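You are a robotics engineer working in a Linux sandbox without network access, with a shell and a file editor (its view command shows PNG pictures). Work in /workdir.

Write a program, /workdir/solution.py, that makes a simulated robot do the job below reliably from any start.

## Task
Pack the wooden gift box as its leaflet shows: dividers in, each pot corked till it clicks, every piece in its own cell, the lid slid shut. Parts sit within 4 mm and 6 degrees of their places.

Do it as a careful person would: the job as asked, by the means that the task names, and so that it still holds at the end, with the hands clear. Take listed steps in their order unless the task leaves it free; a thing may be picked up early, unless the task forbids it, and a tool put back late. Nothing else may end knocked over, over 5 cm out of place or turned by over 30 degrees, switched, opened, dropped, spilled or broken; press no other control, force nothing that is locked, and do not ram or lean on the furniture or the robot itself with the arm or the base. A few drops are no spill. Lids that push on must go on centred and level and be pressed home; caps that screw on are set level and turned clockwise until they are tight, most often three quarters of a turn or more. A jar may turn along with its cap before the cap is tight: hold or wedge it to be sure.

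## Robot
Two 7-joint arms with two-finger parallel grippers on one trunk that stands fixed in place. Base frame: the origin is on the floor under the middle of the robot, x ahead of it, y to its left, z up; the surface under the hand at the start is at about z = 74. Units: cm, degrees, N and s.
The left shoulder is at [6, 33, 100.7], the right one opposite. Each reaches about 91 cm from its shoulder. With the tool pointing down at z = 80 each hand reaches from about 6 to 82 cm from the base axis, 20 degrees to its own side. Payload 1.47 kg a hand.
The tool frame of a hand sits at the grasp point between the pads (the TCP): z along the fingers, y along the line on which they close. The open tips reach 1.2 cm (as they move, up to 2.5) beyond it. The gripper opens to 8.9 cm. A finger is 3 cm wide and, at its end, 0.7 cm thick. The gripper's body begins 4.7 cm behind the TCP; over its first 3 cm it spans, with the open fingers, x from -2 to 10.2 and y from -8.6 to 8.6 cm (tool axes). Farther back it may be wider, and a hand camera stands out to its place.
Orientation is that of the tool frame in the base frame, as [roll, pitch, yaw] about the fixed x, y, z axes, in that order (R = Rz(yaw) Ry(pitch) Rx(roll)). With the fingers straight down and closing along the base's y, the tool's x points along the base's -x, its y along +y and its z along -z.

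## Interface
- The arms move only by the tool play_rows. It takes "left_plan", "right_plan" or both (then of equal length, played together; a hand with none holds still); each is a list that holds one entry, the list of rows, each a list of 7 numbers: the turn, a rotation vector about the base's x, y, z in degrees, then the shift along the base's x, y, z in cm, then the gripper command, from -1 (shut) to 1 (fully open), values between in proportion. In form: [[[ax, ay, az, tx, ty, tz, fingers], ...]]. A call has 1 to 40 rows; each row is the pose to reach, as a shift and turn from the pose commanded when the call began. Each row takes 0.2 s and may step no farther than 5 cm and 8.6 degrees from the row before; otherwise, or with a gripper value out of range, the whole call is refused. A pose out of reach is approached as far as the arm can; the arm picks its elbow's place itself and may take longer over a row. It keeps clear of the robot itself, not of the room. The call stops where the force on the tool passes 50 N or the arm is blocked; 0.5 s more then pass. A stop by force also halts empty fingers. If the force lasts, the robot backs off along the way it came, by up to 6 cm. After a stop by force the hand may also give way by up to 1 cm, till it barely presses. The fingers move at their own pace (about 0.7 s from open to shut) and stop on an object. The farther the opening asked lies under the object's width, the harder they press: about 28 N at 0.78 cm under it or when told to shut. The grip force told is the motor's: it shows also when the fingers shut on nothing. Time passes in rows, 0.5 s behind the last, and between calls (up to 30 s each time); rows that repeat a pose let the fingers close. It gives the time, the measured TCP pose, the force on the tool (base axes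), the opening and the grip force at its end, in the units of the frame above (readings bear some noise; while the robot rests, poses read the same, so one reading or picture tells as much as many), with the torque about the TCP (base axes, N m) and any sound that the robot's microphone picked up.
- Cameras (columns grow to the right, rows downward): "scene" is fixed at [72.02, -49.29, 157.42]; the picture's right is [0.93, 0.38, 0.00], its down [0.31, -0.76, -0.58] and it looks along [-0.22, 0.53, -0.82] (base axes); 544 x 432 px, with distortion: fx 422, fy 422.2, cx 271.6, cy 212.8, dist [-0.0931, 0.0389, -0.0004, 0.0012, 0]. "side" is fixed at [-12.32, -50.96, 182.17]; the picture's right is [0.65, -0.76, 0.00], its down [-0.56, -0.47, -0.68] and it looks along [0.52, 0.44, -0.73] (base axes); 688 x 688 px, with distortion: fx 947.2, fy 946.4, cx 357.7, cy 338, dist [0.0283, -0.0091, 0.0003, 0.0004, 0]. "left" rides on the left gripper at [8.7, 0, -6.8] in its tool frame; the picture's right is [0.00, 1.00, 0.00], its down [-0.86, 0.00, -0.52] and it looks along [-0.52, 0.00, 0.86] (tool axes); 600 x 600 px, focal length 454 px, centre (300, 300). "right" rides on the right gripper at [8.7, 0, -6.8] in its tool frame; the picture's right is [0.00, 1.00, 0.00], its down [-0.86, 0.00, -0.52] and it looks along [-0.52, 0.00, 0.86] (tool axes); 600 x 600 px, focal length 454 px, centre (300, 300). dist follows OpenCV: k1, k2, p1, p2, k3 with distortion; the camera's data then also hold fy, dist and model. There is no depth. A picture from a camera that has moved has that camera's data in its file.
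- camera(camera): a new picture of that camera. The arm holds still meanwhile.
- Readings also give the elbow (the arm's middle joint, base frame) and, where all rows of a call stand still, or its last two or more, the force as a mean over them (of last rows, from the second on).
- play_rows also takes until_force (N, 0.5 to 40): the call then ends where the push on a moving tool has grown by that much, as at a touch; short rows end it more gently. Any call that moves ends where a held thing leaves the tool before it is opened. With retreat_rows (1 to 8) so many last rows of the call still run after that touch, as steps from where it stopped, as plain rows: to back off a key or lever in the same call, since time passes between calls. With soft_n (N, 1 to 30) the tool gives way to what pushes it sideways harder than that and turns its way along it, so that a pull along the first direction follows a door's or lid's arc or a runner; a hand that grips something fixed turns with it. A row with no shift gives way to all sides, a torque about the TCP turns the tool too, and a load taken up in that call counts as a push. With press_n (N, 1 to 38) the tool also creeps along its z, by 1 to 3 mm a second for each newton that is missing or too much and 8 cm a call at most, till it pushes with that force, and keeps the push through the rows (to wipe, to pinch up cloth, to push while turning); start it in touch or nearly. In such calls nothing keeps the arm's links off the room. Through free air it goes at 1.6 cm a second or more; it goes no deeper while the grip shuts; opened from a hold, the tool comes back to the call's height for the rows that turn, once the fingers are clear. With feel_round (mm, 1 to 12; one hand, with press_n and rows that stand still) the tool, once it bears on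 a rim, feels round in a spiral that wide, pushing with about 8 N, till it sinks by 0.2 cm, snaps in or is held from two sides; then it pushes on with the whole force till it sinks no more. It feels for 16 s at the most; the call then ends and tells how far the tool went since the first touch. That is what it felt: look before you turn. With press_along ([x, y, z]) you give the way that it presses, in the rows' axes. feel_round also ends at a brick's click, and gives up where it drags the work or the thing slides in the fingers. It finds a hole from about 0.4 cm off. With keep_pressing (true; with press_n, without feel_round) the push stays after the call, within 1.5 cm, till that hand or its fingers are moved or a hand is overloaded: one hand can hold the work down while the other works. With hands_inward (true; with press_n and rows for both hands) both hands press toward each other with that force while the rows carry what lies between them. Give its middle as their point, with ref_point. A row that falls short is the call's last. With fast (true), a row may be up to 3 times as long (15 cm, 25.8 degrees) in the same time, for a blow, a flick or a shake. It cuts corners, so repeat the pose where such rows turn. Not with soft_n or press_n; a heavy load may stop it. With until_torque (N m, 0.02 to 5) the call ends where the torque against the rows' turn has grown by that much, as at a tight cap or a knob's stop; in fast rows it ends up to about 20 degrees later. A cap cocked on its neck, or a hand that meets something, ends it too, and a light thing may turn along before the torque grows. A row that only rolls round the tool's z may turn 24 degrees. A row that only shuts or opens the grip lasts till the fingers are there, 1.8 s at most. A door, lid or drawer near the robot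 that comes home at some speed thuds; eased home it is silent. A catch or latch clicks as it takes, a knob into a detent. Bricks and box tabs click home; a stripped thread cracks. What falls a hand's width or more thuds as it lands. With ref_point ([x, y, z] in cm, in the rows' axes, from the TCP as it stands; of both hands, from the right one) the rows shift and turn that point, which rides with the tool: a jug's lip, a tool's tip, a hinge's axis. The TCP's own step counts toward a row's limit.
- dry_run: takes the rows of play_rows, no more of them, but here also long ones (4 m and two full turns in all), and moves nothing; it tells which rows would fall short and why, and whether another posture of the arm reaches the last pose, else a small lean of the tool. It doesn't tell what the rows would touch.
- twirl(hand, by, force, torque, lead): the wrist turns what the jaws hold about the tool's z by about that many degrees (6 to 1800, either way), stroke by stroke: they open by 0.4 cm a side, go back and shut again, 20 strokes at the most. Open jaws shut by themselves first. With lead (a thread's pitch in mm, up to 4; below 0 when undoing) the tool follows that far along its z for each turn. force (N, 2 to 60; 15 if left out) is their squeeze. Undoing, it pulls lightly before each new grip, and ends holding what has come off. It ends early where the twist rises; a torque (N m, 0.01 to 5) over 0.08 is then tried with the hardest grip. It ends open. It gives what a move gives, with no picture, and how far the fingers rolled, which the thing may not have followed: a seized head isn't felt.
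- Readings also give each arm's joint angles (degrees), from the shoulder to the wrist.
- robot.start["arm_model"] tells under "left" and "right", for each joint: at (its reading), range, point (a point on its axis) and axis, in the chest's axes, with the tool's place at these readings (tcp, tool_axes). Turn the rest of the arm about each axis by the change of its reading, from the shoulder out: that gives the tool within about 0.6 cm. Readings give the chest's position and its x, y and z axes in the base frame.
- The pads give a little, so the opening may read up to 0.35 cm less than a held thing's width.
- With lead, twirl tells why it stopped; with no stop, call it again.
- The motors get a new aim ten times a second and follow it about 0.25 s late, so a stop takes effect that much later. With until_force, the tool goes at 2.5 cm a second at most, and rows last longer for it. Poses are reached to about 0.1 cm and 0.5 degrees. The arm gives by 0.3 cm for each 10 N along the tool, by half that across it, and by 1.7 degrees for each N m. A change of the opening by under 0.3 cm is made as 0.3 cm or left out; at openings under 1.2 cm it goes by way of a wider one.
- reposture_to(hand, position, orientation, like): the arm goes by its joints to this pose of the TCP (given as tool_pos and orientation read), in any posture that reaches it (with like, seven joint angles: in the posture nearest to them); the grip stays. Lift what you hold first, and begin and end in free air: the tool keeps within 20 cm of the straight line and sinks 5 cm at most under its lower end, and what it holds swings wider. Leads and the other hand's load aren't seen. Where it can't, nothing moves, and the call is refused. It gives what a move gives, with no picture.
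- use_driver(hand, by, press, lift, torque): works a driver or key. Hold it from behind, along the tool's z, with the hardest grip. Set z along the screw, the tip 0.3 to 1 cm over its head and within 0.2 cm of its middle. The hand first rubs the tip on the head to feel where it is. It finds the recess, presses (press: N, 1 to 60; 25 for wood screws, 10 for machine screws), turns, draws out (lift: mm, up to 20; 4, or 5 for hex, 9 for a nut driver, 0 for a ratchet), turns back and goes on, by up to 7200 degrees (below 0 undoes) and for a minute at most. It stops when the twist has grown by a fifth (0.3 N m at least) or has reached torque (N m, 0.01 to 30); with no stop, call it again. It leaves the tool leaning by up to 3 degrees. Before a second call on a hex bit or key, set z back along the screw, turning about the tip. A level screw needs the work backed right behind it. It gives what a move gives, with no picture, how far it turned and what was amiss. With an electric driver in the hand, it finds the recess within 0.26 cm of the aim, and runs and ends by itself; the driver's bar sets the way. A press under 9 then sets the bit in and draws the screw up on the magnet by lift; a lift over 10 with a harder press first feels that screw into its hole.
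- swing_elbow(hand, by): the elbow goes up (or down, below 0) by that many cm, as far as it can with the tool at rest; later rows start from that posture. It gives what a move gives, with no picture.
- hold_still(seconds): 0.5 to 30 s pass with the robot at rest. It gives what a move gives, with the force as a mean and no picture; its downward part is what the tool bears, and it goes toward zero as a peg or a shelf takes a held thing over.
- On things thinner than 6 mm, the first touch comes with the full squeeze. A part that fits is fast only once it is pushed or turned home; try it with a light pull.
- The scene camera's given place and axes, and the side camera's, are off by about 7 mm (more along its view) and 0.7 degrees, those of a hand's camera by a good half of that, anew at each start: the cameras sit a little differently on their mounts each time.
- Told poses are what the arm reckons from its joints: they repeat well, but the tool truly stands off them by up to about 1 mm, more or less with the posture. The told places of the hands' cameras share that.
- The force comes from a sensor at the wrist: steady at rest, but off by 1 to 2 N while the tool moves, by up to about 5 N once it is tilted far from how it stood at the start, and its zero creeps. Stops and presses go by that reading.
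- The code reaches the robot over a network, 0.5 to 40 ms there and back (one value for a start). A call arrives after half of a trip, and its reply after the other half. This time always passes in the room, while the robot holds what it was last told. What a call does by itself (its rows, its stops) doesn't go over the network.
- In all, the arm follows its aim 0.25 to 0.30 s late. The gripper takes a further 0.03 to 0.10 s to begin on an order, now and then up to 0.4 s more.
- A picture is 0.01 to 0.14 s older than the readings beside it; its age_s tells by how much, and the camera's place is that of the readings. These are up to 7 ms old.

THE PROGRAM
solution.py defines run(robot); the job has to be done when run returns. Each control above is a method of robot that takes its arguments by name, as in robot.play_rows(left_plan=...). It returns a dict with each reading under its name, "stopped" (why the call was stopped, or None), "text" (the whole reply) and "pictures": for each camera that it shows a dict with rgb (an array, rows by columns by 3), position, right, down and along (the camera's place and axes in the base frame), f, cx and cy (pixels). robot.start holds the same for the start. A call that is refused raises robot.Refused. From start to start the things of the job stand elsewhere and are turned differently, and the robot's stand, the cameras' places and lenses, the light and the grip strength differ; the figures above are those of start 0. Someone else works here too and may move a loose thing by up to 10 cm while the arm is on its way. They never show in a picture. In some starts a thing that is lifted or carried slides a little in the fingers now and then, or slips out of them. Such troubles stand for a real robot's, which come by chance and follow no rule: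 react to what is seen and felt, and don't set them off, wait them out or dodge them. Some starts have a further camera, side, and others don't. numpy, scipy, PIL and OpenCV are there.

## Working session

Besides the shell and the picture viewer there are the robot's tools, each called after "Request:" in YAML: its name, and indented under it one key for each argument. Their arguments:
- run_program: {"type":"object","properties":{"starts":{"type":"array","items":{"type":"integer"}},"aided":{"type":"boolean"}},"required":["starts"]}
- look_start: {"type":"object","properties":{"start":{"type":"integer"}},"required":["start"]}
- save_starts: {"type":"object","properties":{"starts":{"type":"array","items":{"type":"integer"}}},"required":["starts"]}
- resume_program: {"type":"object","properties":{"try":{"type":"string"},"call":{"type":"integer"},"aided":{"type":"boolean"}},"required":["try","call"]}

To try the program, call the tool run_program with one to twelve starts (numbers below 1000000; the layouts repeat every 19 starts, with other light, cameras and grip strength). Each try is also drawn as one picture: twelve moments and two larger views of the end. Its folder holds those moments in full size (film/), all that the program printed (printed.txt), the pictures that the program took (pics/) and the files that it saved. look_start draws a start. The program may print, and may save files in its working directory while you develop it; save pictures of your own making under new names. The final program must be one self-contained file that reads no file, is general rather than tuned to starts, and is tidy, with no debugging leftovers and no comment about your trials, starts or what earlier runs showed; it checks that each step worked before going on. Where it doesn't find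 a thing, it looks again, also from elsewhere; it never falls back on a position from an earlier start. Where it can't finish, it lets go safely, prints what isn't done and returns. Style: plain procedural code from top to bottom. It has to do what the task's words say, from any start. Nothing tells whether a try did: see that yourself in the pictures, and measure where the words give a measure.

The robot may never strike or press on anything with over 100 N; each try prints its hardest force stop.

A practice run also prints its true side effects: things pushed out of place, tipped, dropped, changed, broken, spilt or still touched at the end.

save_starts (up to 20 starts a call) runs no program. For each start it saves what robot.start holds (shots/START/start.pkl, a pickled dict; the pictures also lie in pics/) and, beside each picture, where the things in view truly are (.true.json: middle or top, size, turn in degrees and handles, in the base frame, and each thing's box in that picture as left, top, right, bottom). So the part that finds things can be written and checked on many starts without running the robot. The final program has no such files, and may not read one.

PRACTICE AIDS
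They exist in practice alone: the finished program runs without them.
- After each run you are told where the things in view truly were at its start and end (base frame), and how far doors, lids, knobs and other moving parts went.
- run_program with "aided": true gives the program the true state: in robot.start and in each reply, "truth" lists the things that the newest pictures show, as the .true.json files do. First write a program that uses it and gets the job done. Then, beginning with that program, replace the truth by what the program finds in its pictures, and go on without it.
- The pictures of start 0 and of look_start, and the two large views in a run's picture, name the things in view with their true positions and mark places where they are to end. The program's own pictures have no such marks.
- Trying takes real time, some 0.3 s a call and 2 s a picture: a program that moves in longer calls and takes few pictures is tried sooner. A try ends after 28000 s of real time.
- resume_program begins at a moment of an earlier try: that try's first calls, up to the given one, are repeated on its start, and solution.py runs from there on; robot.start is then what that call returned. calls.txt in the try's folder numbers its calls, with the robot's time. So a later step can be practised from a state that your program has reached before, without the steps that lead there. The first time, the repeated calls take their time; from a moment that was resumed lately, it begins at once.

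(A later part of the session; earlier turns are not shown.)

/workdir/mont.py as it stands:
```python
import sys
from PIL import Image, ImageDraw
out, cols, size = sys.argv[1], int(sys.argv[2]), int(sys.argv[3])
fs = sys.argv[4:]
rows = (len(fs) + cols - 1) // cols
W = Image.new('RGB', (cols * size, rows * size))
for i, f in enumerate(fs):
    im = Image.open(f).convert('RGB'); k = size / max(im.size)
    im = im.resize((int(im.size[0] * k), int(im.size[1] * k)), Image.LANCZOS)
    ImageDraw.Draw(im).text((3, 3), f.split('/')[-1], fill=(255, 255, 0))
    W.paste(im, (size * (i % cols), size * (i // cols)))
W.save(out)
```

Request:
run_program:
  starts: [0]
  aided: true

```text
start 0: the program ran to its end; ended at 117 s after 84 calls; force stops 0; side effects: none; picture: runs/004_start0/film.png
truly, at the start (base frame, cm): gift box middle [65.6, 8.0, 77.7], turned -81.0 degrees; long divider middle [61.5, 34.1, 76.1], turned 0.0 degrees; short divider middle [61.5, 30.5, 76.1], turned 0.0 degrees; short divider middle [61.5, 26.9, 76.1], turned 0.0 degrees; red pot middle [41.0, 29.0, 76.2], turned -111.0 degrees; green pot middle [40.1, 39.1, 76.2], turned 76.0 degrees; purple pot middle [48.8, 5.8, 76.2], turned -20.0 degrees; yellow pot middle [71.2, 23.2, 76.2], turned -39.0 degrees; brass burner middle [47.3, 19.6, 76.8], turned 104.0 degrees; match holder middle [49.2, -9.2, 76.8], turned -80.0 degrees; sliding lid middle [64.7, -15.7, 75.0], turned -63.0 degrees; cork middle [36.3, 10.9, 75.0], turned 9.0 degrees; cork middle [52.6, -3.3, 75.0], turned -170.0 degrees; cork middle [47.7, -15.2, 75.0], turned 53.0 degrees; cork middle [37.2, -3.3, 75.0], turned 59.0 degrees; mould half middle [42.3, -35.0, 76.3], turned -90.0 degrees
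truly, at the end (base frame, cm): gift box middle [65.6, 8.0, 77.7], turned -81.0 degrees; long divider middle [61.5, 34.1, 76.1], turned 0.0 degrees; short divider middle [61.5, 30.5, 76.1], turned 0.0 degrees; short divider middle [61.5, 26.9, 76.1], turned 0.0 degrees; red pot middle [41.0, 29.0, 76.2], turned -111.0 degrees; green pot middle [40.1, 39.1, 76.2], turned 76.0 degrees; purple pot middle [48.8, 5.8, 76.2], turned -20.0 degrees; yellow pot middle [71.2, 23.2, 76.2], turned -39.0 degrees; brass burner middle [47.3, 19.6, 76.8], turned 104.0 degrees; match holder middle [49.2, -9.2, 76.8], turned -80.0 degrees; sliding lid middle [64.7, -15.7, 75.0], turned -63.0 degrees; cork middle [36.3, 10.9, 75.0], turned 9.0 degrees; cork middle [52.6, -3.3, 75.0], turned -170.0 degrees; cork middle [47.7, -15.2, 75.0], turned 53.0 degrees; cork middle [37.2, -3.3, 75.0], turned 59.0 degrees; sandal packet middle [48.5, 45.5, 75.1], turned -87.0 degrees
 0.  ] 0.2 None [51.5, -19.3, -43.7, 133.8, -15.0, 61.4, -143.1] [5.0, 40.0, 129.59]
0.0
left to [ 38  40 105] 20 0 err [ 0.   -0.04 -0.02] 0.4 None [39.7, -40.7, -37.4, 130.0, -23.5, 84.5, -147.9] [-4.2, 45.6, 125.6]
right to [67.5 -3.4 86.2] -261 35 err [ 0.04 -0.08  0.02] 0.3 None [38.0, 52.1, -37.8, 71.3, 67.3, 76.5, 68.6] [28.21, -19.71, 115.4]
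right to [67.2 -1.1 87. ] -261 15 err [-0.06  0.1   0.05] 0.1 None [46.9, 55.7, -44.7, 62.7, 52.6, 76.0, 83.5] [26.7, -16.3, 114.1]
right to [ 63.1 -15.7  95.4] 0 0 err [-0.01  0.07  0.03] 0.3 None [33.0, 27.0, -20.8, 84.7, 9.6, 70.3, -169.0] [21.82, -24.9, 124.6]
right to [ 59.8 -15.7  89. ] 0 20 err [ 0.07 -0.12 -0.04] 0.4 None [42.0, 13.4, -23.5, 122.2, -2.5, 26.4, -157.8] [15.91, -26.89, 128.11]
right to [ 65.3 -16.7  87.9] -60 0 err [0.   0.06 0.08] 0.1 None [36.1, 35.6, -27.3, 86.1, 17.6, 62.7, -115.1] [24.28, -22.7, 121.8]
right to [ 63.7 -17.3  88.1] -120 0 err [ 0.01  0.03 -0.08] 0.3 None [45.1, 35.2, -38.5, 90.7, 24.0, 62.7, -59.3] [22.61, -20.89, 122.3]
right to [ 61.7 -15.7  88.5] -180 0 err [-0.06 -0.07 -0.01] 0.3 None [58.0, 36.8, -51.6, 95.0, 31.5, 63.8, -2.7] [20.22, -18.09, 122.2]
right to [ 64.2 -14.7  87.9] -243 0 err [0.08 0.06 0.02] 0.4 None [58.0, 47.5, -58.2, 85.2, 41.5, 71.0, 57.6] [22.21, -15.49, 118.42]
right to [ 62.2 -20.1  86.1] -300 20 err [-0.03 -0.06 -0.02] 0.2 None [63.7, 39.3, -65.2, 109.7, 65.4, 57.8, 87.5] [19.3, -17.01, 121.99]
right to [ 69.9 -26.   81.4] -243 40 err [-0.02  0.13  0.11] 0.4 None [3.0, 75.2, -35.4, 31.8, 64.8, 106.0, 49.0] [35.51, -34.5, 104.1]
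right to [ 64.8 -24.3  81.4] -333 40 err [ 0.06 -0.09 -0.1 ] 0.4 None [53.4, 35.7, -48.4, 119.1, 106.3, 31.1, 77.1] [21.01, -19.29, 122.49]
right to [ 55 -20  92] -20 0 err [0.03 0.09 0.02] 0.2 None [38.3, 10.5, -24.7, 113.1, 5.4, 57.3, -149.1] [15.3, -28.51, 128.59]
right to [ 43.2 -15.2  80.5] 0 45 err [-0.1  -0.06 -0.08] 0.2 None [45.3, 1.5, -15.5, 152.4, -124.2, 24.9, -30.7] [11.1, -29.81, 129.9]
right to [43.7 -9.2 82.7] 0 45 err [0.04 0.07 0.07] 0.3 None [48.7, 2.5, -11.3, 147.0, -105.9, 26.1, -43.8] [11.0, -28.8, 129.69]
right to [44.3  5.8 81.5] 0 45 err [-0.03  0.04 -0.02] 0.2 None [60.4, 20.7, -7.2, 125.6, -83.9, 33.0, -51.9] [14.11, -20.1, 126.29]
right to [54.4  5.8 86.9] 0 0 err [ 0.08 -0.05  0.01] 0.2 None [27.1, 35.3, 15.2, 85.3, -9.8, 60.8, -135.5] [24.1, -22.19, 121.72]
right to [42.2 17.7 82.7] 20 45 err [-0.06 -0.   -0.04] 0.2 None [69.1, 28.5, -12.7, 112.8, -84.1, 21.1, -63.5] [13.7, -16.1, 124.0]
```

```bash
cd /workdir/runs/004_start0; head -30 printed.txt | cut -c1-150; python3 ../../mont.py ../../tmp/a.png 3 560 R07.png R08.png R09.png R10.png R11.png R13.png Rend.png L13.png L05.png
```

```text
right to [ 40 -35 105] -10 0 err [-0.02 -0.06  0.02] 0.0 None [62.5, -45.4, -45.8, 126.9, -30.7, 88.6, -142.5] [0.89, -51.0, 123.9]
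left to [64.   8.  99.4] 0 0 err [-0.06  0.07  0.1 ] 0.2 None [52.2, 41.8, -49.6, 65.3, 30.5, 85.3, -171.5] [22.69, 18.0, 120.28]
left to [59.4  8.  94.5] 0 20 err [0.06 0.04 0.04] 0.5 None [78.8, 21.1, -56.1, 111.0, 13.7, 39.5, -162.3] [12.79, 20.8, 127.01]
left to [66.4  8.8 91.9] 45 0 err [-0.   -0.16 -0.09] 0.4 None [49.6, 48.5, -47.4, 67.3, 34.0, 77.9, -129.1] [24.7, 16.99, 117.48]
left to [60.2  2.6 90.9] 45 25 err [0.01 0.08 0.02] 0.2 None [82.3, 47.4, -62.3, 90.3, 19.4, 57.8, -112.5] [13.72, 10.61, 118.7]
left to [65.6 11.  92.5] 90 0 err [ 0.05  0.   -0.02] 0.1 None [54.7, 48.2, -56.5, 73.0, 39.5, 78.6, -89.7] [23.31, 16.1, 118.09]
left to [66.4  2.7 86. ] 99 12 err [-0.06  0.02  0.06] 0.5 None [47.1, 68.4, -51.9, 39.8, 35.9, 90.4, -63.6] [28.4, 15.01, 108.5]
left to [63.8  9.8 94.4] 135 0 err [-0.02 -0.1  -0.09] 0.5 None [61.6, 49.0, -65.1, 75.3, 44.1, 81.7, -46.2] [21.41, 14.49, 118.2]
left to [60.4  8.  94.7] 180 -10 err [0.02 0.04 0.06] 0.5 None [83.6, 48.4, -79.7, 95.6, 49.7, 68.3, -3.8] [13.6, 11.19, 119.49]
left to [65.7  8.1 95.6] 225 0 err [ 0.01 -0.02 -0.08] 0.5 None [57.1, 58.1, -72.7, 61.9, 54.1, 91.9, 44.6] [24.19, 14.1, 114.91]
left to [66.1  5.  92.5] 279 0 err [-0.05  0.03 -0.  ] 0.2 None [58.4, 63.5, -75.0, 60.3, 60.1, 91.0, 100.2] [24.4, 12.81, 112.61]
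left to [64.4 15.5 90.9] 279 25 err [ 0.   -0.08 -0.02] 0.5 None [61.4, 51.4, -75.3, 94.3, 75.5, 82.6, 71.5] [21.81, 14.6, 117.98]
left to [66.   7.7 93.8] 320 0 err [0.03 0.08 0.09] 0.4 None [59.5, 64.0, -80.6, 63.6, 62.7, 93.3, 137.5] [23.99, 12.6, 112.77]
left to [61.5 39.2 88.2] 270 30 err [-0.02 -0.09 -0.1 ] 0.4 None [29.9, 51.0, -68.8, 91.3, 69.0, 95.8, 40.6] [29.21, 25.3, 117.72]
left to [61.5 38.3 84.2] 270 45 err [-0.01  0.06  0.03] 0.3 None [18.4, 54.1, -58.4, 88.9, 76.2, 101.6, 35.8] [31.5, 29.31, 115.69]
left to [58.  30.5 88.5] 180 0 err [-0.03  0.1  -0.02] 0.1 None [66.5, 42.9, -77.4, 109.5, 46.0, 67.4, -28.4] [18.99, 16.0, 121.41]
left to [61.5 29.2 88.1] 90 15 err [ 0.08 -0.12  0.01] 0.4 None [59.1, 40.2, -61.4, 100.6, 22.2, 60.7, -97.4] [20.6, 17.51, 121.5]
left to [63.2 31.1 88. ] 20 0 err [-0.01  0.09  0.07] 0.2 None [36.1, 30.7, -41.3, 98.5, 23.3, 59.7, -173.4] [22.88, 25.0, 123.91]
left to [45 30 95] 20 0 err [-0.02 -0.01 -0.02] 0.1 None [51.5, -19.6, -43.6, 134.1, -15.2, 61.2, -143.0] [4.89, 40.09, 129.57]
6.68
left to [45 30 95] 20 0 err [ 0.   -0.01 -0.01] 0.2 None [51.5, -19.3, -43.7, 133.8, -15.0, 61.4, -143.1] [5.0, 40.0, 129.62]
4.48
left to [45 30 95] 20 0 err [-0.01 -0.01  0.  ] 0.3 None [51.3, -19.7, -43.3, 134.2, -15.5, 61.0, -142.7] [4.9, 40.11, 129.59]
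2.2
left to [45 30 95] 20 0 err [0.01 0.   0.  ] 0.2 None [51.5, -19.3, -43.7, 133.8, -15.0, 61.4, -143.1] [5.0, 40.0, 129.59]
0.0
left to [ 38  40 105] 20 0 err [ 0.   -0.04 -0.02] 0.4 None [39.7, -40.7, -37.4, 130.0, -23.5, 84.5, -147.9] [-4.2, 45.6, 125.6]
right to [67.5 -3.4 86.2] -261 35 err [ 0.04 -0.08  0.02] 0.3 None [38.0, 52.1, -37.8, 71.3, 67.3, 76.5, 68.6] [28.21, -19.71, 115.4]
right to [67.2 -1.1 87. ] -261 15 err [-0.06  0.1   0.05] 0.1 None [46.9, 55.7, -44.7, 62.7, 52.6, 76.0, 83.5] [26.7, -16.3, 114.1]
right to [ 63.1 -15.7  95.4] 0 0 err [-0.01  0.07  0.03] 0.3 None [33.0, 27.0, -20.8, 84.7, 9.6, 70.3, -169.0] [21.82, -24.9, 124.6]
```

View /workdir/tmp/a.png

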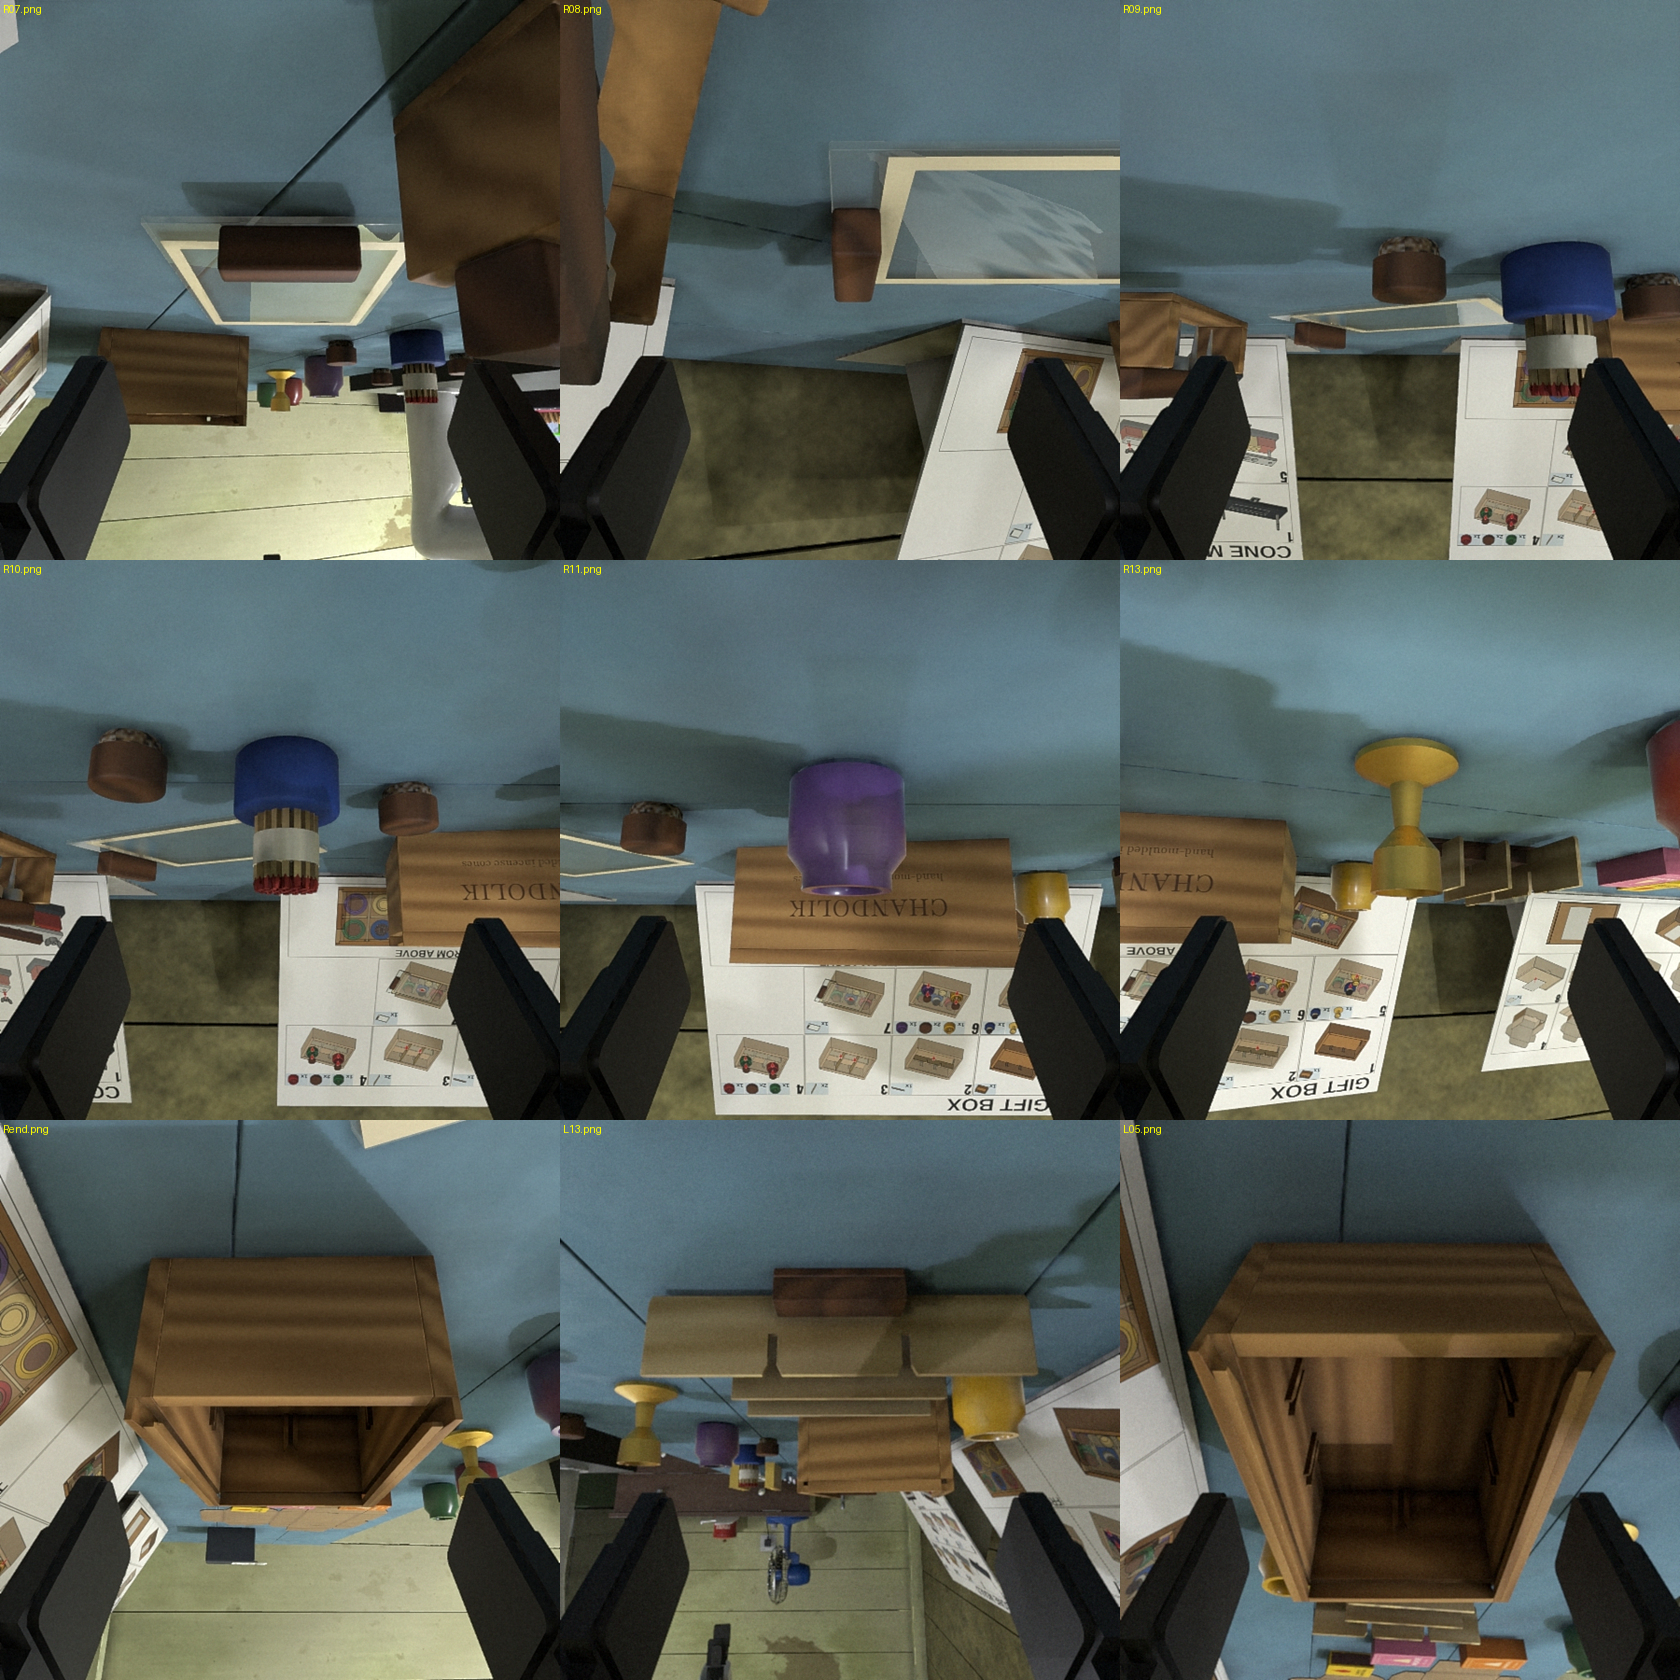

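```bash
cd /workdir; cat > ba.py <<'EOF'
import pickle, glob, sys, numpy as np, cv2
from scipy.spatial.transform import Rotation as Rot
from scipy.optimize import least_squares
np.set_printoptions(precision=3, suppress=True, linewidth=150)
def load(f, h):
    d = pickle.load(open(f, 'rb')); p = d['pic']
    Rt = Rot.from_euler('xyz', d['read'][h + '_orientation'], degrees=True).as_matrix(); t = np.array(d['read'][h + '_tool_pos'])
    C = Rot.from_matrix(np.c_[p['right'], p['down'], p['along']]).as_matrix()
    return dict(rgb=p['rgb'], C=C, c=np.array(p['position']), Rt=Rt, t=t, f=p['f'], name=f.split('/')[-1][:-4], age=p['age_s'], w=d['read'][h + '_grip_width'])
def cam(v, x):
    return v['C'] @ Rot.from_rotvec(x[:3], degrees=True).as_matrix(), v['c'] + v['C'] @ x[3:6]
def rays(v, uv, x, pp=299.5):
    C, c = cam(v, x)
    d = np.c_[(np.atleast_2d(uv) - pp) / v['f'], np.ones(len(np.atleast_2d(uv)))] @ C.T
    return c, d / np.linalg.norm(d, axis=1, keepdims=True)
def proj(v, P, x, pp=299.5):
    C, c = cam(v, x); q = (np.atleast_2d(P) - c) @ C
    return q[:, :2] / q[:, 2:] * v['f'] + pp
def calibrate(V, pp=299.5, verbose=True):
    sift = cv2.SIFT_create(contrastThreshold=0.01, enable_precise_upscale=True)
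    mask = np.full((600, 600), 255, np.uint8); mask[360:, :170] = 0; mask[360:, 430:] = 0
    for v in V:
        if 'uv' in v: continue
        g = cv2.GaussianBlur(cv2.cvtColor(v['rgb'], cv2.COLOR_RGB2GRAY), (0, 0), 0.6)
        k, v['des'] = sift.detectAndCompute(g, mask); v['uv'] = np.array([a.pt for a in k])
    M = []
    for i in range(len(V)):
        for j in range(i):
            m = [a for a, b in cv2.BFMatcher().knnMatch(V[i]['des'], V[j]['des'], k=2) if a.distance < 0.75 * b.distance]
            if len(m) < 8 or np.linalg.norm(V[i]['c'] - V[j]['c']) < 2: continue
            M.append((i, j, V[i]['uv'][[a.queryIdx for a in m]], V[j]['uv'][[a.trainIdx for a in m]]))
    def res(x, M):
        out = []
        for i, j, a, b in M:
            c1, d1 = rays(V[i], a, x, pp); c2, d2 = rays(V[j], b, x, pp); t = c2 - c1
            n1 = np.cross(t, d1); n2 = np.cross(t, d2)
            out.append((n1 * d2).sum(1) / np.sqrt((n1 ** 2).sum(1) + (n2 ** 2).sum(1)) * 454)
        return out
    x = np.zeros(6)
    for thr in [15, 5, 2, 1.2]:
        r = res(x, M); M2 = [(i, j, a[abs(e) < thr], b[abs(e) < thr]) for (i, j, a, b), e in zip(M, r) if (abs(e) < thr).sum() > 4]
        s = least_squares(lambda x: np.concatenate(res(x, M2)), x, loss='cauchy', f_scale=thr / 4); x = s.x
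    if verbose:
        print('pp', pp, 'x', x, 'n', len(s.fun), 'rms', np.std(s.fun), 'sd', np.sqrt(np.diag(np.linalg.inv(s.jac.T @ s.jac))) * np.std(s.fun))
    return x
if __name__ == '__main__':
    for h, pre in [('left', 'L'), ('right', 'R')]:
        V = [load(f, h) for f in sorted(glob.glob(f'runs/004_start0/{pre}*.pkl'))]
        V = [v for v in V if v['w'] > 8.5]
        m = np.array([np.r_[v['Rt'].T @ (v['c'] - v['t']), Rot.from_matrix(v['Rt'].T @ v['C']).as_euler('xyz', degrees=True)] for v in V])
        print(h, m.mean(0), m.std(0)); print(m[::3])
        x = calibrate(V); calibrate(V, 300); calibrate(V[::2]); calibrate(V[1::2])
        np.save(f'tmp/x_{h}.npy', x)
EOF
python3 ba.py
```

```text
left [  8.707  -0.037  -6.782 -31.138   0.019  89.994] [0.013 0.015 0.009 0.058 0.057 0.035]
[[  8.708  -0.05   -6.785 -31.085   0.098  89.953]
 [  8.71   -0.052  -6.787 -31.187   0.128  89.99 ]
 [  8.712  -0.056  -6.785 -31.183  -0.025  89.956]
 [  8.719  -0.048  -6.79  -31.124   0.031  89.968]
 [  8.704  -0.039  -6.779 -31.076  -0.007  89.988]
 [  8.696  -0.054  -6.762 -31.184  -0.017  89.98 ]]
pp 299.5 x [ 0.45   0.355  0.093 -0.14  -0.25  -0.433] n 1609 rms 0.5192564099728705 sd [0.037 0.03  0.041 0.011 0.03  0.045]
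pp 300 x [ 0.4    0.403  0.094 -0.137 -0.244 -0.432] n 1605 rms 0.5179363661739425 sd [0.037 0.03  0.04  0.011 0.029 0.044]
pp 299.5 x [ 0.382  0.437  0.001 -0.174 -0.416 -0.377] n 322 rms 0.5494757872743841 sd [0.068 0.074 0.087 0.032 0.101 0.199]
pp 299.5 x [ 0.38   0.667 -0.04  -0.264 -0.364 -0.255] n 283 rms 0.5033423806877225 sd [0.079 0.123 0.144 0.044 0.051 0.109]
right [  8.78   -0.052  -6.684 -31.148   0.017  90.02 ] [0.018 0.014 0.013 0.057 0.061 0.024]
[[  8.762  -0.06   -6.694 -31.071   0.129  89.996]
 [  8.746  -0.046  -6.66  -31.043  -0.072  90.017]
 [  8.78   -0.042  -6.688 -31.229   0.045  90.042]
 [  8.759  -0.061  -6.695 -31.143   0.095  90.048]
 [  8.792  -0.074  -6.685 -31.076   0.057  89.998]
 [  8.786  -0.061  -6.659 -31.191  -0.032  89.983]]
pp 299.5 x [ 0.169 -0.645 -0.274 -0.032  0.297 -0.063] n 627 rms 0.4627696189722065 sd [0.057 0.032 0.028 0.012 0.031 0.021]
pp 300 x [ 0.094 -0.608 -0.285 -0.022  0.287 -0.064] n 627 rms 0.4655314614564143 sd [0.056 0.041 0.028 0.017 0.031 0.021]
pp 299.5 x [ 0.042 -0.598 -0.328 -0.044  0.282 -0.037] n 68 rms 0.5339104466778551 sd [0.089 0.187 0.313 0.045 0.09  0.138]
pp 299.5 x [ 0.696 -0.763 -0.176  0.     0.452 -0.975] n 94 rms 0.504341632423705 sd [0.243 0.149 0.115 0.052 0.278 0.534]
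```

```bash
cd /workdir; cat > rect.py <<'EOF'
from ba import *
from PIL import Image
def frame(x, y, yaw, z=74):
    return Rot.from_euler('z', yaw, degrees=True).as_matrix(), np.array([x, y, z])
def ortho(name, F, axes, fixed, lo, hi, ppc=80, run='runs/004_start0', gamma=0.7):
    h = 'left' if name[0] == 'L' else 'right'
    v = load(f'{run}/{name}.pkl', h); x = np.load(f'tmp/x_{h}.npy')
    a = np.arange(lo[0], hi[0], 1 / ppc); b = np.arange(hi[1], lo[1], -1 / ppc)
    A, B = np.meshgrid(a, b); P = np.full(A.shape + (3,), float(fixed)); P[..., axes[0]] = A; P[..., axes[1]] = B
    uv = proj(v, P.reshape(-1, 3) @ F[0].T + F[1], x).reshape(A.shape + (2,)).astype(np.float32)
    im = cv2.remap(v['rgb'], uv, None, cv2.INTER_CUBIC)
    im = (255 * (im / max(1, np.percentile(im, 99.8))).clip(0, 1) ** gamma).astype(np.uint8)
    for t in np.arange(np.ceil(lo[0] * 2) / 2, hi[0], .5):
        for u in np.arange(np.ceil(lo[1] * 2) / 2, hi[1], .5):
            cv2.circle(im, (int((t - lo[0]) * ppc), int((hi[1] - u) * ppc)), 1 + int(t % 1 == 0 and u % 1 == 0), (0, 255, 255), -1)
        if t % 1 == 0: cv2.putText(im, f'{t:.0f}', (int((t - lo[0]) * ppc) - 5, 12), 0, .45, (255, 255, 255))
    for u in np.arange(np.ceil(lo[1]), hi[1]): cv2.putText(im, f'{u:.0f}', (0, int((hi[1] - u) * ppc) + 4), 0, .45, (255, 255, 255))
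    return im
def stack(ims, out, width=1500):
    x = y = rowh = 0; pos = []
    for im in ims:
        if x + im.shape[1] > width: x = 0; y += rowh + 4; rowh = 0
        pos.append((x, y)); x += im.shape[1] + 4; rowh = max(rowh, im.shape[0])
    W = Image.new('RGB', (width, y + rowh))
    for im, p in zip(ims, pos): W.paste(Image.fromarray(im), p)
    W.save(out)
EOF
python3 -c "
from rect import *
B=frame(65.6,8,-81)
stack([ortho('Rend',B,(1,2),8.7,(-6.6,5),(6.6,8.5),100), ortho('L04',B,(0,1),7.5,(-9.3,-6.6),(9.3,6.6),40), ortho('L09',B,(0,1),7.5,(-9.3,-6.6),(9.3,6.6),40), ortho('L01',B,(0,2),5.25,(-9,0),(9.2,8),80)],'tmp/a.png')
"
```

```text
(no output)
```

View /workdir/tmp/a.png

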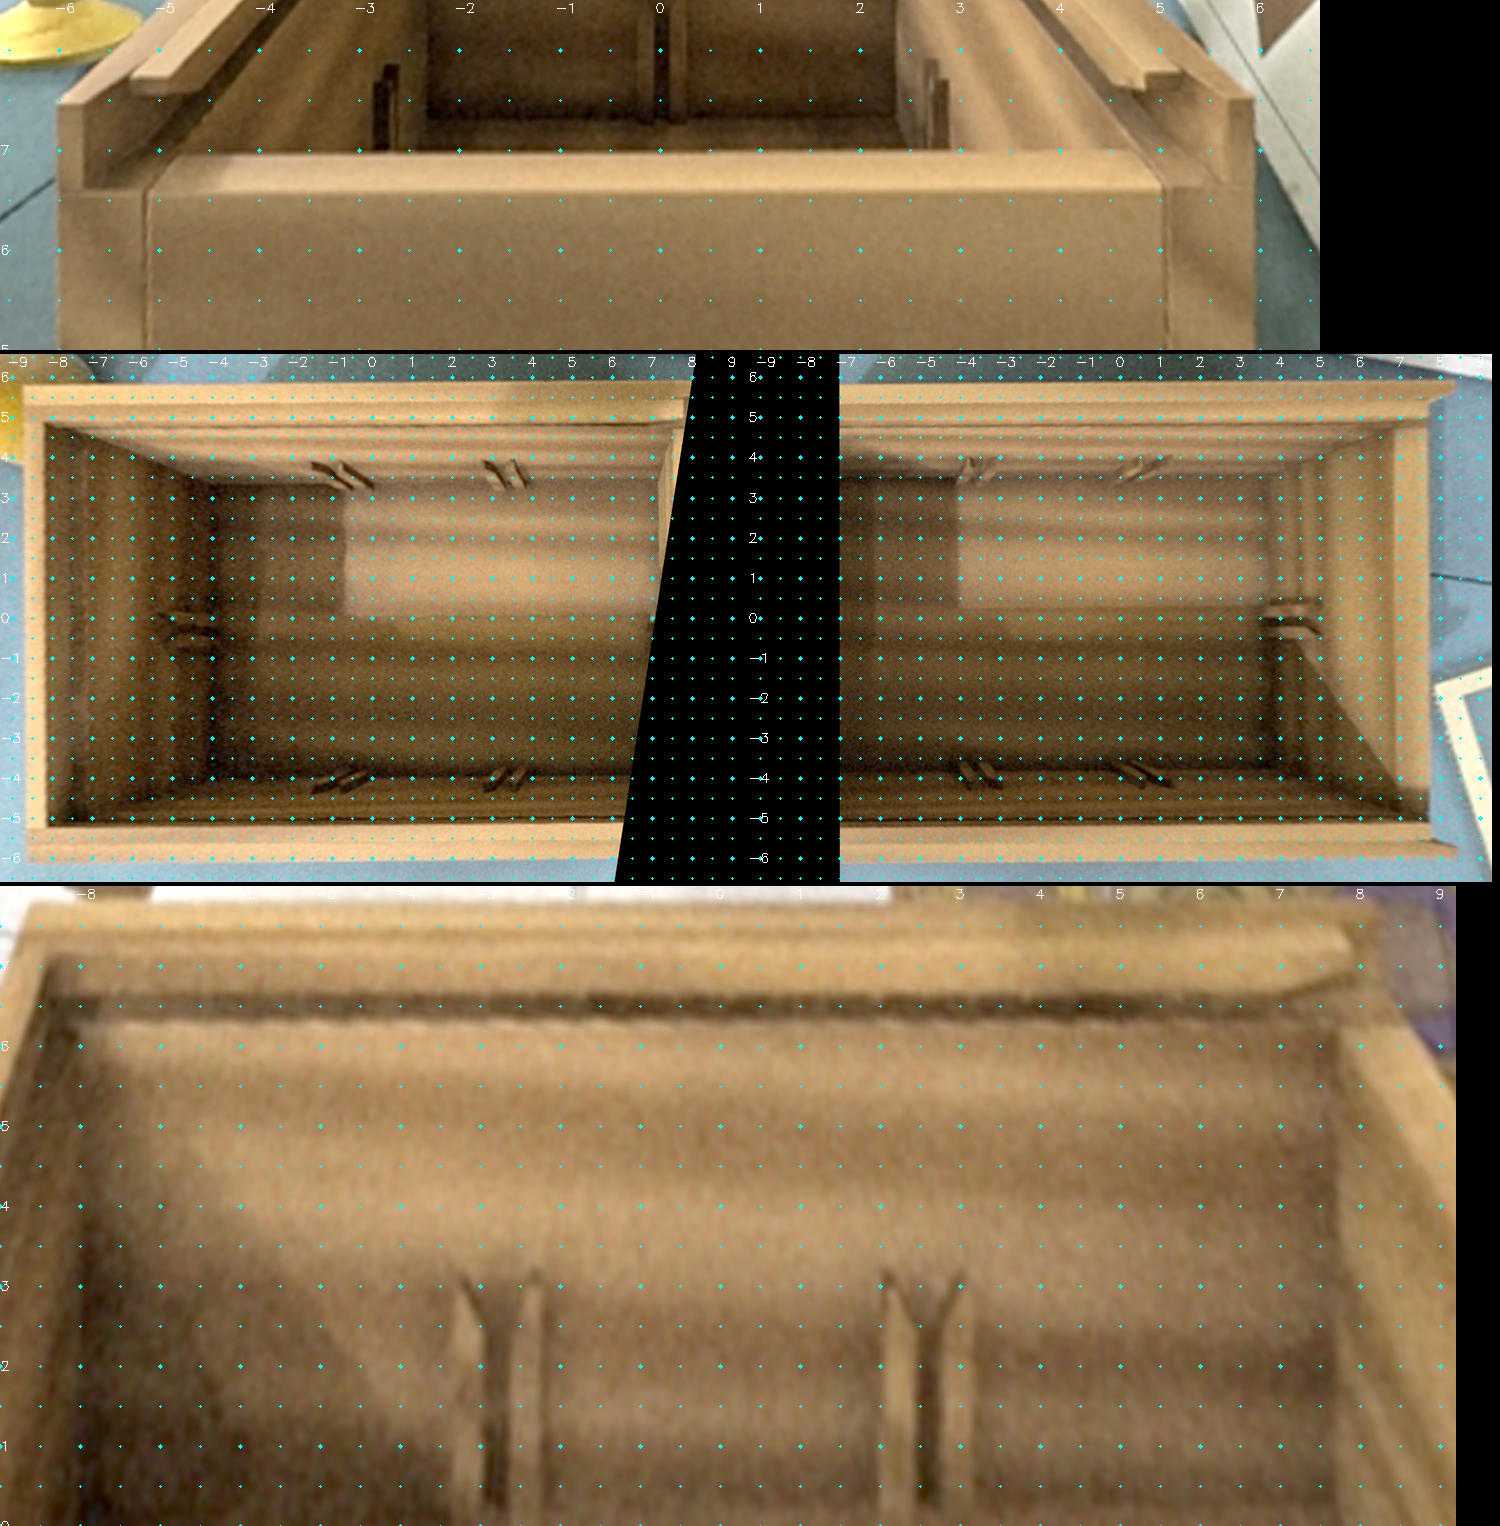

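```bash
cd /workdir; cat > fit0.py <<'EOF'
from rect import *
def hits(v, x, A, B, reach, n=14, sign=None):
    """edge points of segment A-B in view v"""
    if 'lab' not in v: v['lab'] = cv2.GaussianBlur(v['rgb'].astype(np.float32), (0, 0), 0.7)
    t = (np.arange(n) + .5)[:, None] / n
    P = A + (B - A) * t
    C, c = cam(v, x)
    if (((P - c) @ C)[:, 2] < 3).any(): return None
    uv = proj(v, P, x); d = uv[-1] - uv[0]
    if np.linalg.norm(d) < 15: return None
    d /= np.linalg.norm(d); nr = np.array([-d[1], d[0]])
    s = np.arange(-reach - 1, reach + 1.01, .25); w = np.arange(-4, 5)
    G = uv[:, None, None] + s[None, :, None, None] * nr + w[None, None, :, None] * d
    pr = cv2.remap(v['lab'], G.reshape(n * len(s), len(w), 2).astype(np.float32), None, cv2.INTER_LINEAR).reshape(n, len(s), len(w), 3).mean(2)
    g = np.linalg.norm(pr[:, 8:] - pr[:, :-8], axis=2); s = s[4:-4]
    k = g.argmax(1); ok = (k > 0) & (k < len(s) - 1) & (g.max(1) > 10) & (uv > 8).all(1) & (uv < 592).all(1) & ~((uv[:, 1] > 365) & (abs(uv[:, 0] - 300) > 130))
    wt = (g - g.max(1, keepdims=True) * .8).clip(0) * (abs(s[None] - s[k][:, None]) < 2)
    off = (wt * s).sum(1) / wt.sum(1)
    return t[ok], (uv + off[:, None] * nr)[ok], nr
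def solve(V, model, p0, x0, names, reaches=(6, 3, 2, 2), pp=299.5, prior=None):
    z = np.r_[x0, p0]
    for reach in reaches:
        obs = []
        for v in V:
            for k, (A, B) in enumerate(model(z[6:], cam(v, z[:6])[1])[0]):
                if not model(z[6:], cam(v, z[:6])[1])[1][k]: continue
                r = hits(v, z[:6], A, B, reach)
                if r is not None and len(r[0]): obs.append((v, k, *r))
        def res(z):
            E = model(z[6:], np.zeros(3))[0]
            return np.concatenate([(proj(v, E[k][0] + (E[k][1] - E[k][0]) * t, z[:6]) - uv) @ nr for v, k, t, uv, nr in obs] + [(z - np.r_[x0, p0]) * .3])
        s = least_squares(res, z, loss='cauchy', f_scale=.5); z = s.x
    sd = np.sqrt(np.diag(np.linalg.inv(s.jac.T @ s.jac))) * .5
    print('mount', z[:6], sd[:6], 'mad', np.median(abs(s.fun)), len(s.fun))
    print({n: (round(a, 3), round(b, 3)) for n, a, b in zip(names, z[6:].tolist(), sd[6:].tolist())})
    i = 0; per = {}
    for v, k, t, uv, nr in obs:
        per.setdefault(v['name'], []).append(f'{k}:{np.median(s.fun[i:i + len(t)]):.1f}'); i += len(t)
    return z, per
def box(p, c):
    X, Y, yaw, L, Wd, H, He, wi, xc, xe, z0 = p
    R, t = frame(X, Y, yaw); cl = (c - t) @ R
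    E = []; vis = []
    for s in (1, -1):
        E += [((-L + .3, s * Wd, H), (L - .5, s * Wd, H)), ((-7.8, s * wi, H), (7.3, s * wi, H)), ((-L + .3, s * Wd, z0), (L - .3, s * Wd, z0))]
        vis += [True, s * cl[1] > 1, s * cl[1] > Wd + 1.5]
        for e in (1, -1):
            E.append(((e * L, s * Wd, .5), (e * L, s * Wd, 6.3))); vis.append((e * cl[0] > L + 1) != (s * cl[1] > Wd + 1) and (e * cl[0] < L or s * cl[1] < Wd))
    E += [((-L, -5.7, H), (-L, 5.7, H)), ((xc, -4.8, H), (xc, 4.8, H)), ((L, -5, He), (L, 5, He)), ((xe, -4.8, He), (xe, 4.8, He)), ((L, -5.7, z0), (L, 5.7, z0)), ((-L, -5.7, z0), (-L, 5.7, z0))]
    vis += [True, True, True, True, cl[0] > L + 1.5, cl[0] < -L - 1.5]
    return np.array(E) @ R.T + t, vis
def lid(p, c):
    X, Y, yaw, z, xo0, xo1, xi0, xi1, yo, yi = p
    R, t = frame(X, Y, yaw); xo0 = -8.4
    E = []
    for a, b, w in [(xo0, xo1, yo), (xi0, xi1, yi)]:
        E += [((a + .3, w, z), (b - .3, w, z)), ((a + .3, -w, z), (b - .3, -w, z)), ((a, -w + .3, z), (a, w - .3, z)), ((b, -w + .3, z), (b, w - .3, z))]
    return np.array(E) @ R.T + t, [1, 1, 1, c[0] * np.cos(np.radians(yaw)) + c[1] * np.sin(np.radians(yaw)) < X * np.cos(np.radians(yaw)) + Y * np.sin(np.radians(yaw)) + 5] + [1] * 4
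if __name__ == '__main__':
    V = [load(f'runs/004_start0/L{k:02d}.pkl', 'left') for k in range(12)]
    z, per = solve(V, box, [65.6, 8, -81, 8.7, 6.03, 7.5, 6.6, 5.15, -8.2, 7.8, 0], np.load('tmp/x_left.npy'), 'X Y yaw L W H He wi xc xe z0'.split())
    for k, a in per.items(): print(k, *a)
    np.save('tmp/x_left.npy', z[:6])
    Lf = frame(64.7, -15.7, -63)
    stack([ortho(n, Lf, (0, 1), .3, (-9, -6), (9, 6), 41) for n in ['R02', 'R04']] + [ortho('R07', Lf, (1, 2), 8.4, (-6, -.5), (6, 3), 70), ortho('R08', Lf, (0, 2), -2.3, (4, -.5), (9, 3), 110)], 'tmp/a.png')
EOF
python3 fit0.py
```

```text
mount [ 0.576  0.285 -0.036 -0.089 -0.174 -0.462] [0.017 0.033 0.038 0.012 0.011 0.016] mad 0.2340399039980233 1281
{'X': (65.495, 0.002), 'Y': (8.092, 0.002), 'yaw': (-80.556, 0.046), 'L': (8.689, 0.005), 'W': (6.036, 0.004), 'H': (7.387, 0.01), 'He': (6.409, 0.011), 'wi': (5.124, 0.004), 'xc': (-8.196, 0.005), 'xe': (7.794, 0.005), 'z0': (-0.096, 0.013)}
L00 0:0.0 5:-0.5 6:-0.1 7:-0.3 8:0.2 9:0.1 10:0.1 11:0.3 12:0.0 13:0.1
L01 0:-0.6 5:-0.7 6:-0.4 7:-0.1 8:0.7 9:-0.0 10:0.1 11:0.1 12:0.2 13:0.3
L02 0:-0.1 5:-0.5 6:-0.1 10:-0.2 11:-0.3 12:0.1 13:-0.3
L03 0:-0.1 3:-0.4 5:-0.3 6:0.6 7:0.5 9:-0.6 10:0.3 11:-0.0 12:-0.1 13:-0.2 14:-0.2
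L04 0:-0.1 5:0.1 10:0.4 11:0.4
L05 0:0.2 3:-0.5 5:0.0 8:0.4 10:0.1 11:-0.1 12:0.5 13:0.1 14:-0.4
L06 0:0.1 1:-0.6 5:-0.1 10:0.2 11:0.1 12:0.7 13:-0.1
L07 0:0.6 1:0.2 5:0.1 10:0.3 11:0.3 12:0.2 13:0.1
L08 0:-0.1 1:-0.1 2:0.1 3:-0.3 4:0.6 5:-0.2 10:-0.4 11:-0.4 12:-0.1 13:-0.2
L09 0:0.8 5:0.3 12:-0.2 13:-0.0
L10 0:-0.5 4:-0.1 5:0.7 9:0.7 10:0.0 11:-0.1 12:-0.0 13:0.4 15:-0.2
L11 0:-0.1 5:-0.2 6:-0.1 10:0.2 11:-0.2 12:0.1 13:0.3/workdir/fit0.py:18: RuntimeWarning: invalid value encountered in divide
  off = (wt * s).sum(1) / wt.sum(1)
```

View /workdir/tmp/a.png

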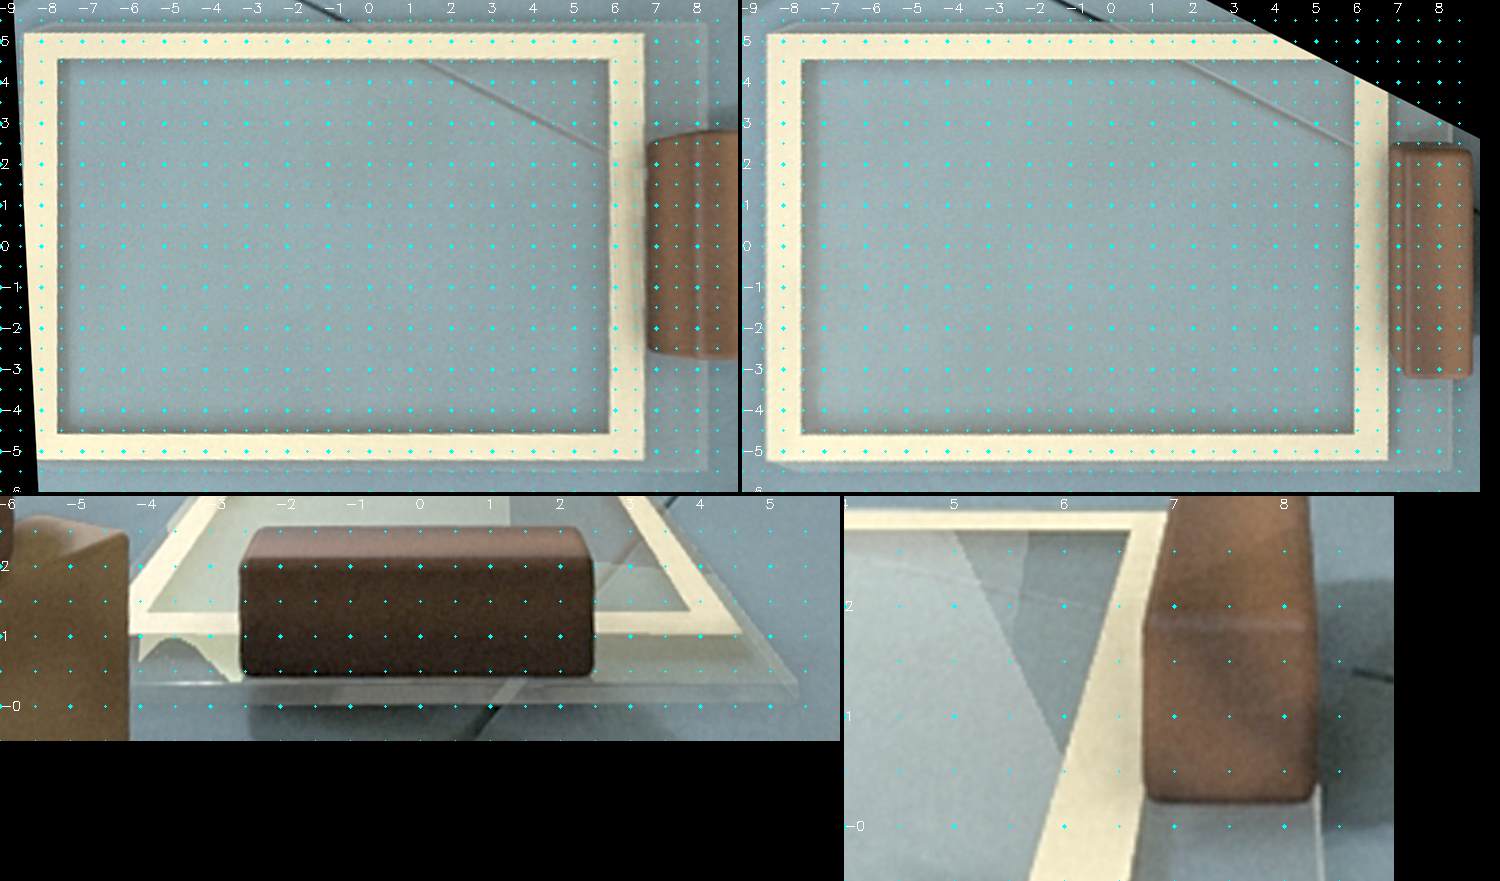

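```bash
cd /workdir; cat > t1.py <<'EOF'
from fit0 import *
import warnings; warnings.simplefilter('ignore')
V = [load(f'runs/004_start0/{n}.pkl', 'right') for n in 'R00 R01 R02 R03 R04 R05 R06 R07 R08'.split()]
z, per = solve(V, lid, [64.7, -15.7, -63, .3, -8.4, 6.8, -7.6, 5.95, 5.2, 4.6], np.load('tmp/x_right.npy'), 'X Y yaw z xo0 xo1 xi0 xi1 yo yi'.split())
np.save('tmp/x_right.npy', z[:6])
ims = []
for n in ['L07', 'L17', 'L18', 'L19', 'L20', 'R12']:
    h = 'left' if n[0] == 'L' else 'right'
    v = load(f'runs/004_start0/{n}.pkl', h); print(n, v['w'])
    if n != 'L20':
        for s in (1, -1):
            if s < 0 and n in ('L17', 'L18', 'L19'): continue
            ims.append(ortho(n, (v['Rt'], v['t']), (0, 2), s * v['w'] / 2, (-2.6, -2.2), (2.6, 3.3), 68, gamma=.45))
    if n in ('L07', 'L18', 'L20'): ims.append((255 * (v['rgb'][260:] / 200.).clip(0, 1) ** .5).astype(np.uint8))
ims.sort(key=lambda a: a.shape[1])
stack(ims, 'tmp/a.png', 1450)
EOF
python3 t1.py
```

```text
mount [ 0.241 -0.732 -0.335  0.004  0.364 -0.082] [0.032 0.041 0.056 0.015 0.022 0.026] mad 0.2949923144599703 876
{'X': (64.674, 0.005), 'Y': (-15.693, 0.009), 'yaw': (-63.03, 0.068), 'z': (0.341, 0.017), 'xo0': (-8.4, 1.667), 'xo1': (6.739, 0.014), 'xi0': (-7.57, 0.007), 'xi1': (5.909, 0.013), 'yo': (5.203, 0.006), 'yi': (4.573, 0.005)}
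L07 8.88
L17 6.68
L18 4.48
L19 2.2
L20 0.0
R12 8.88
```

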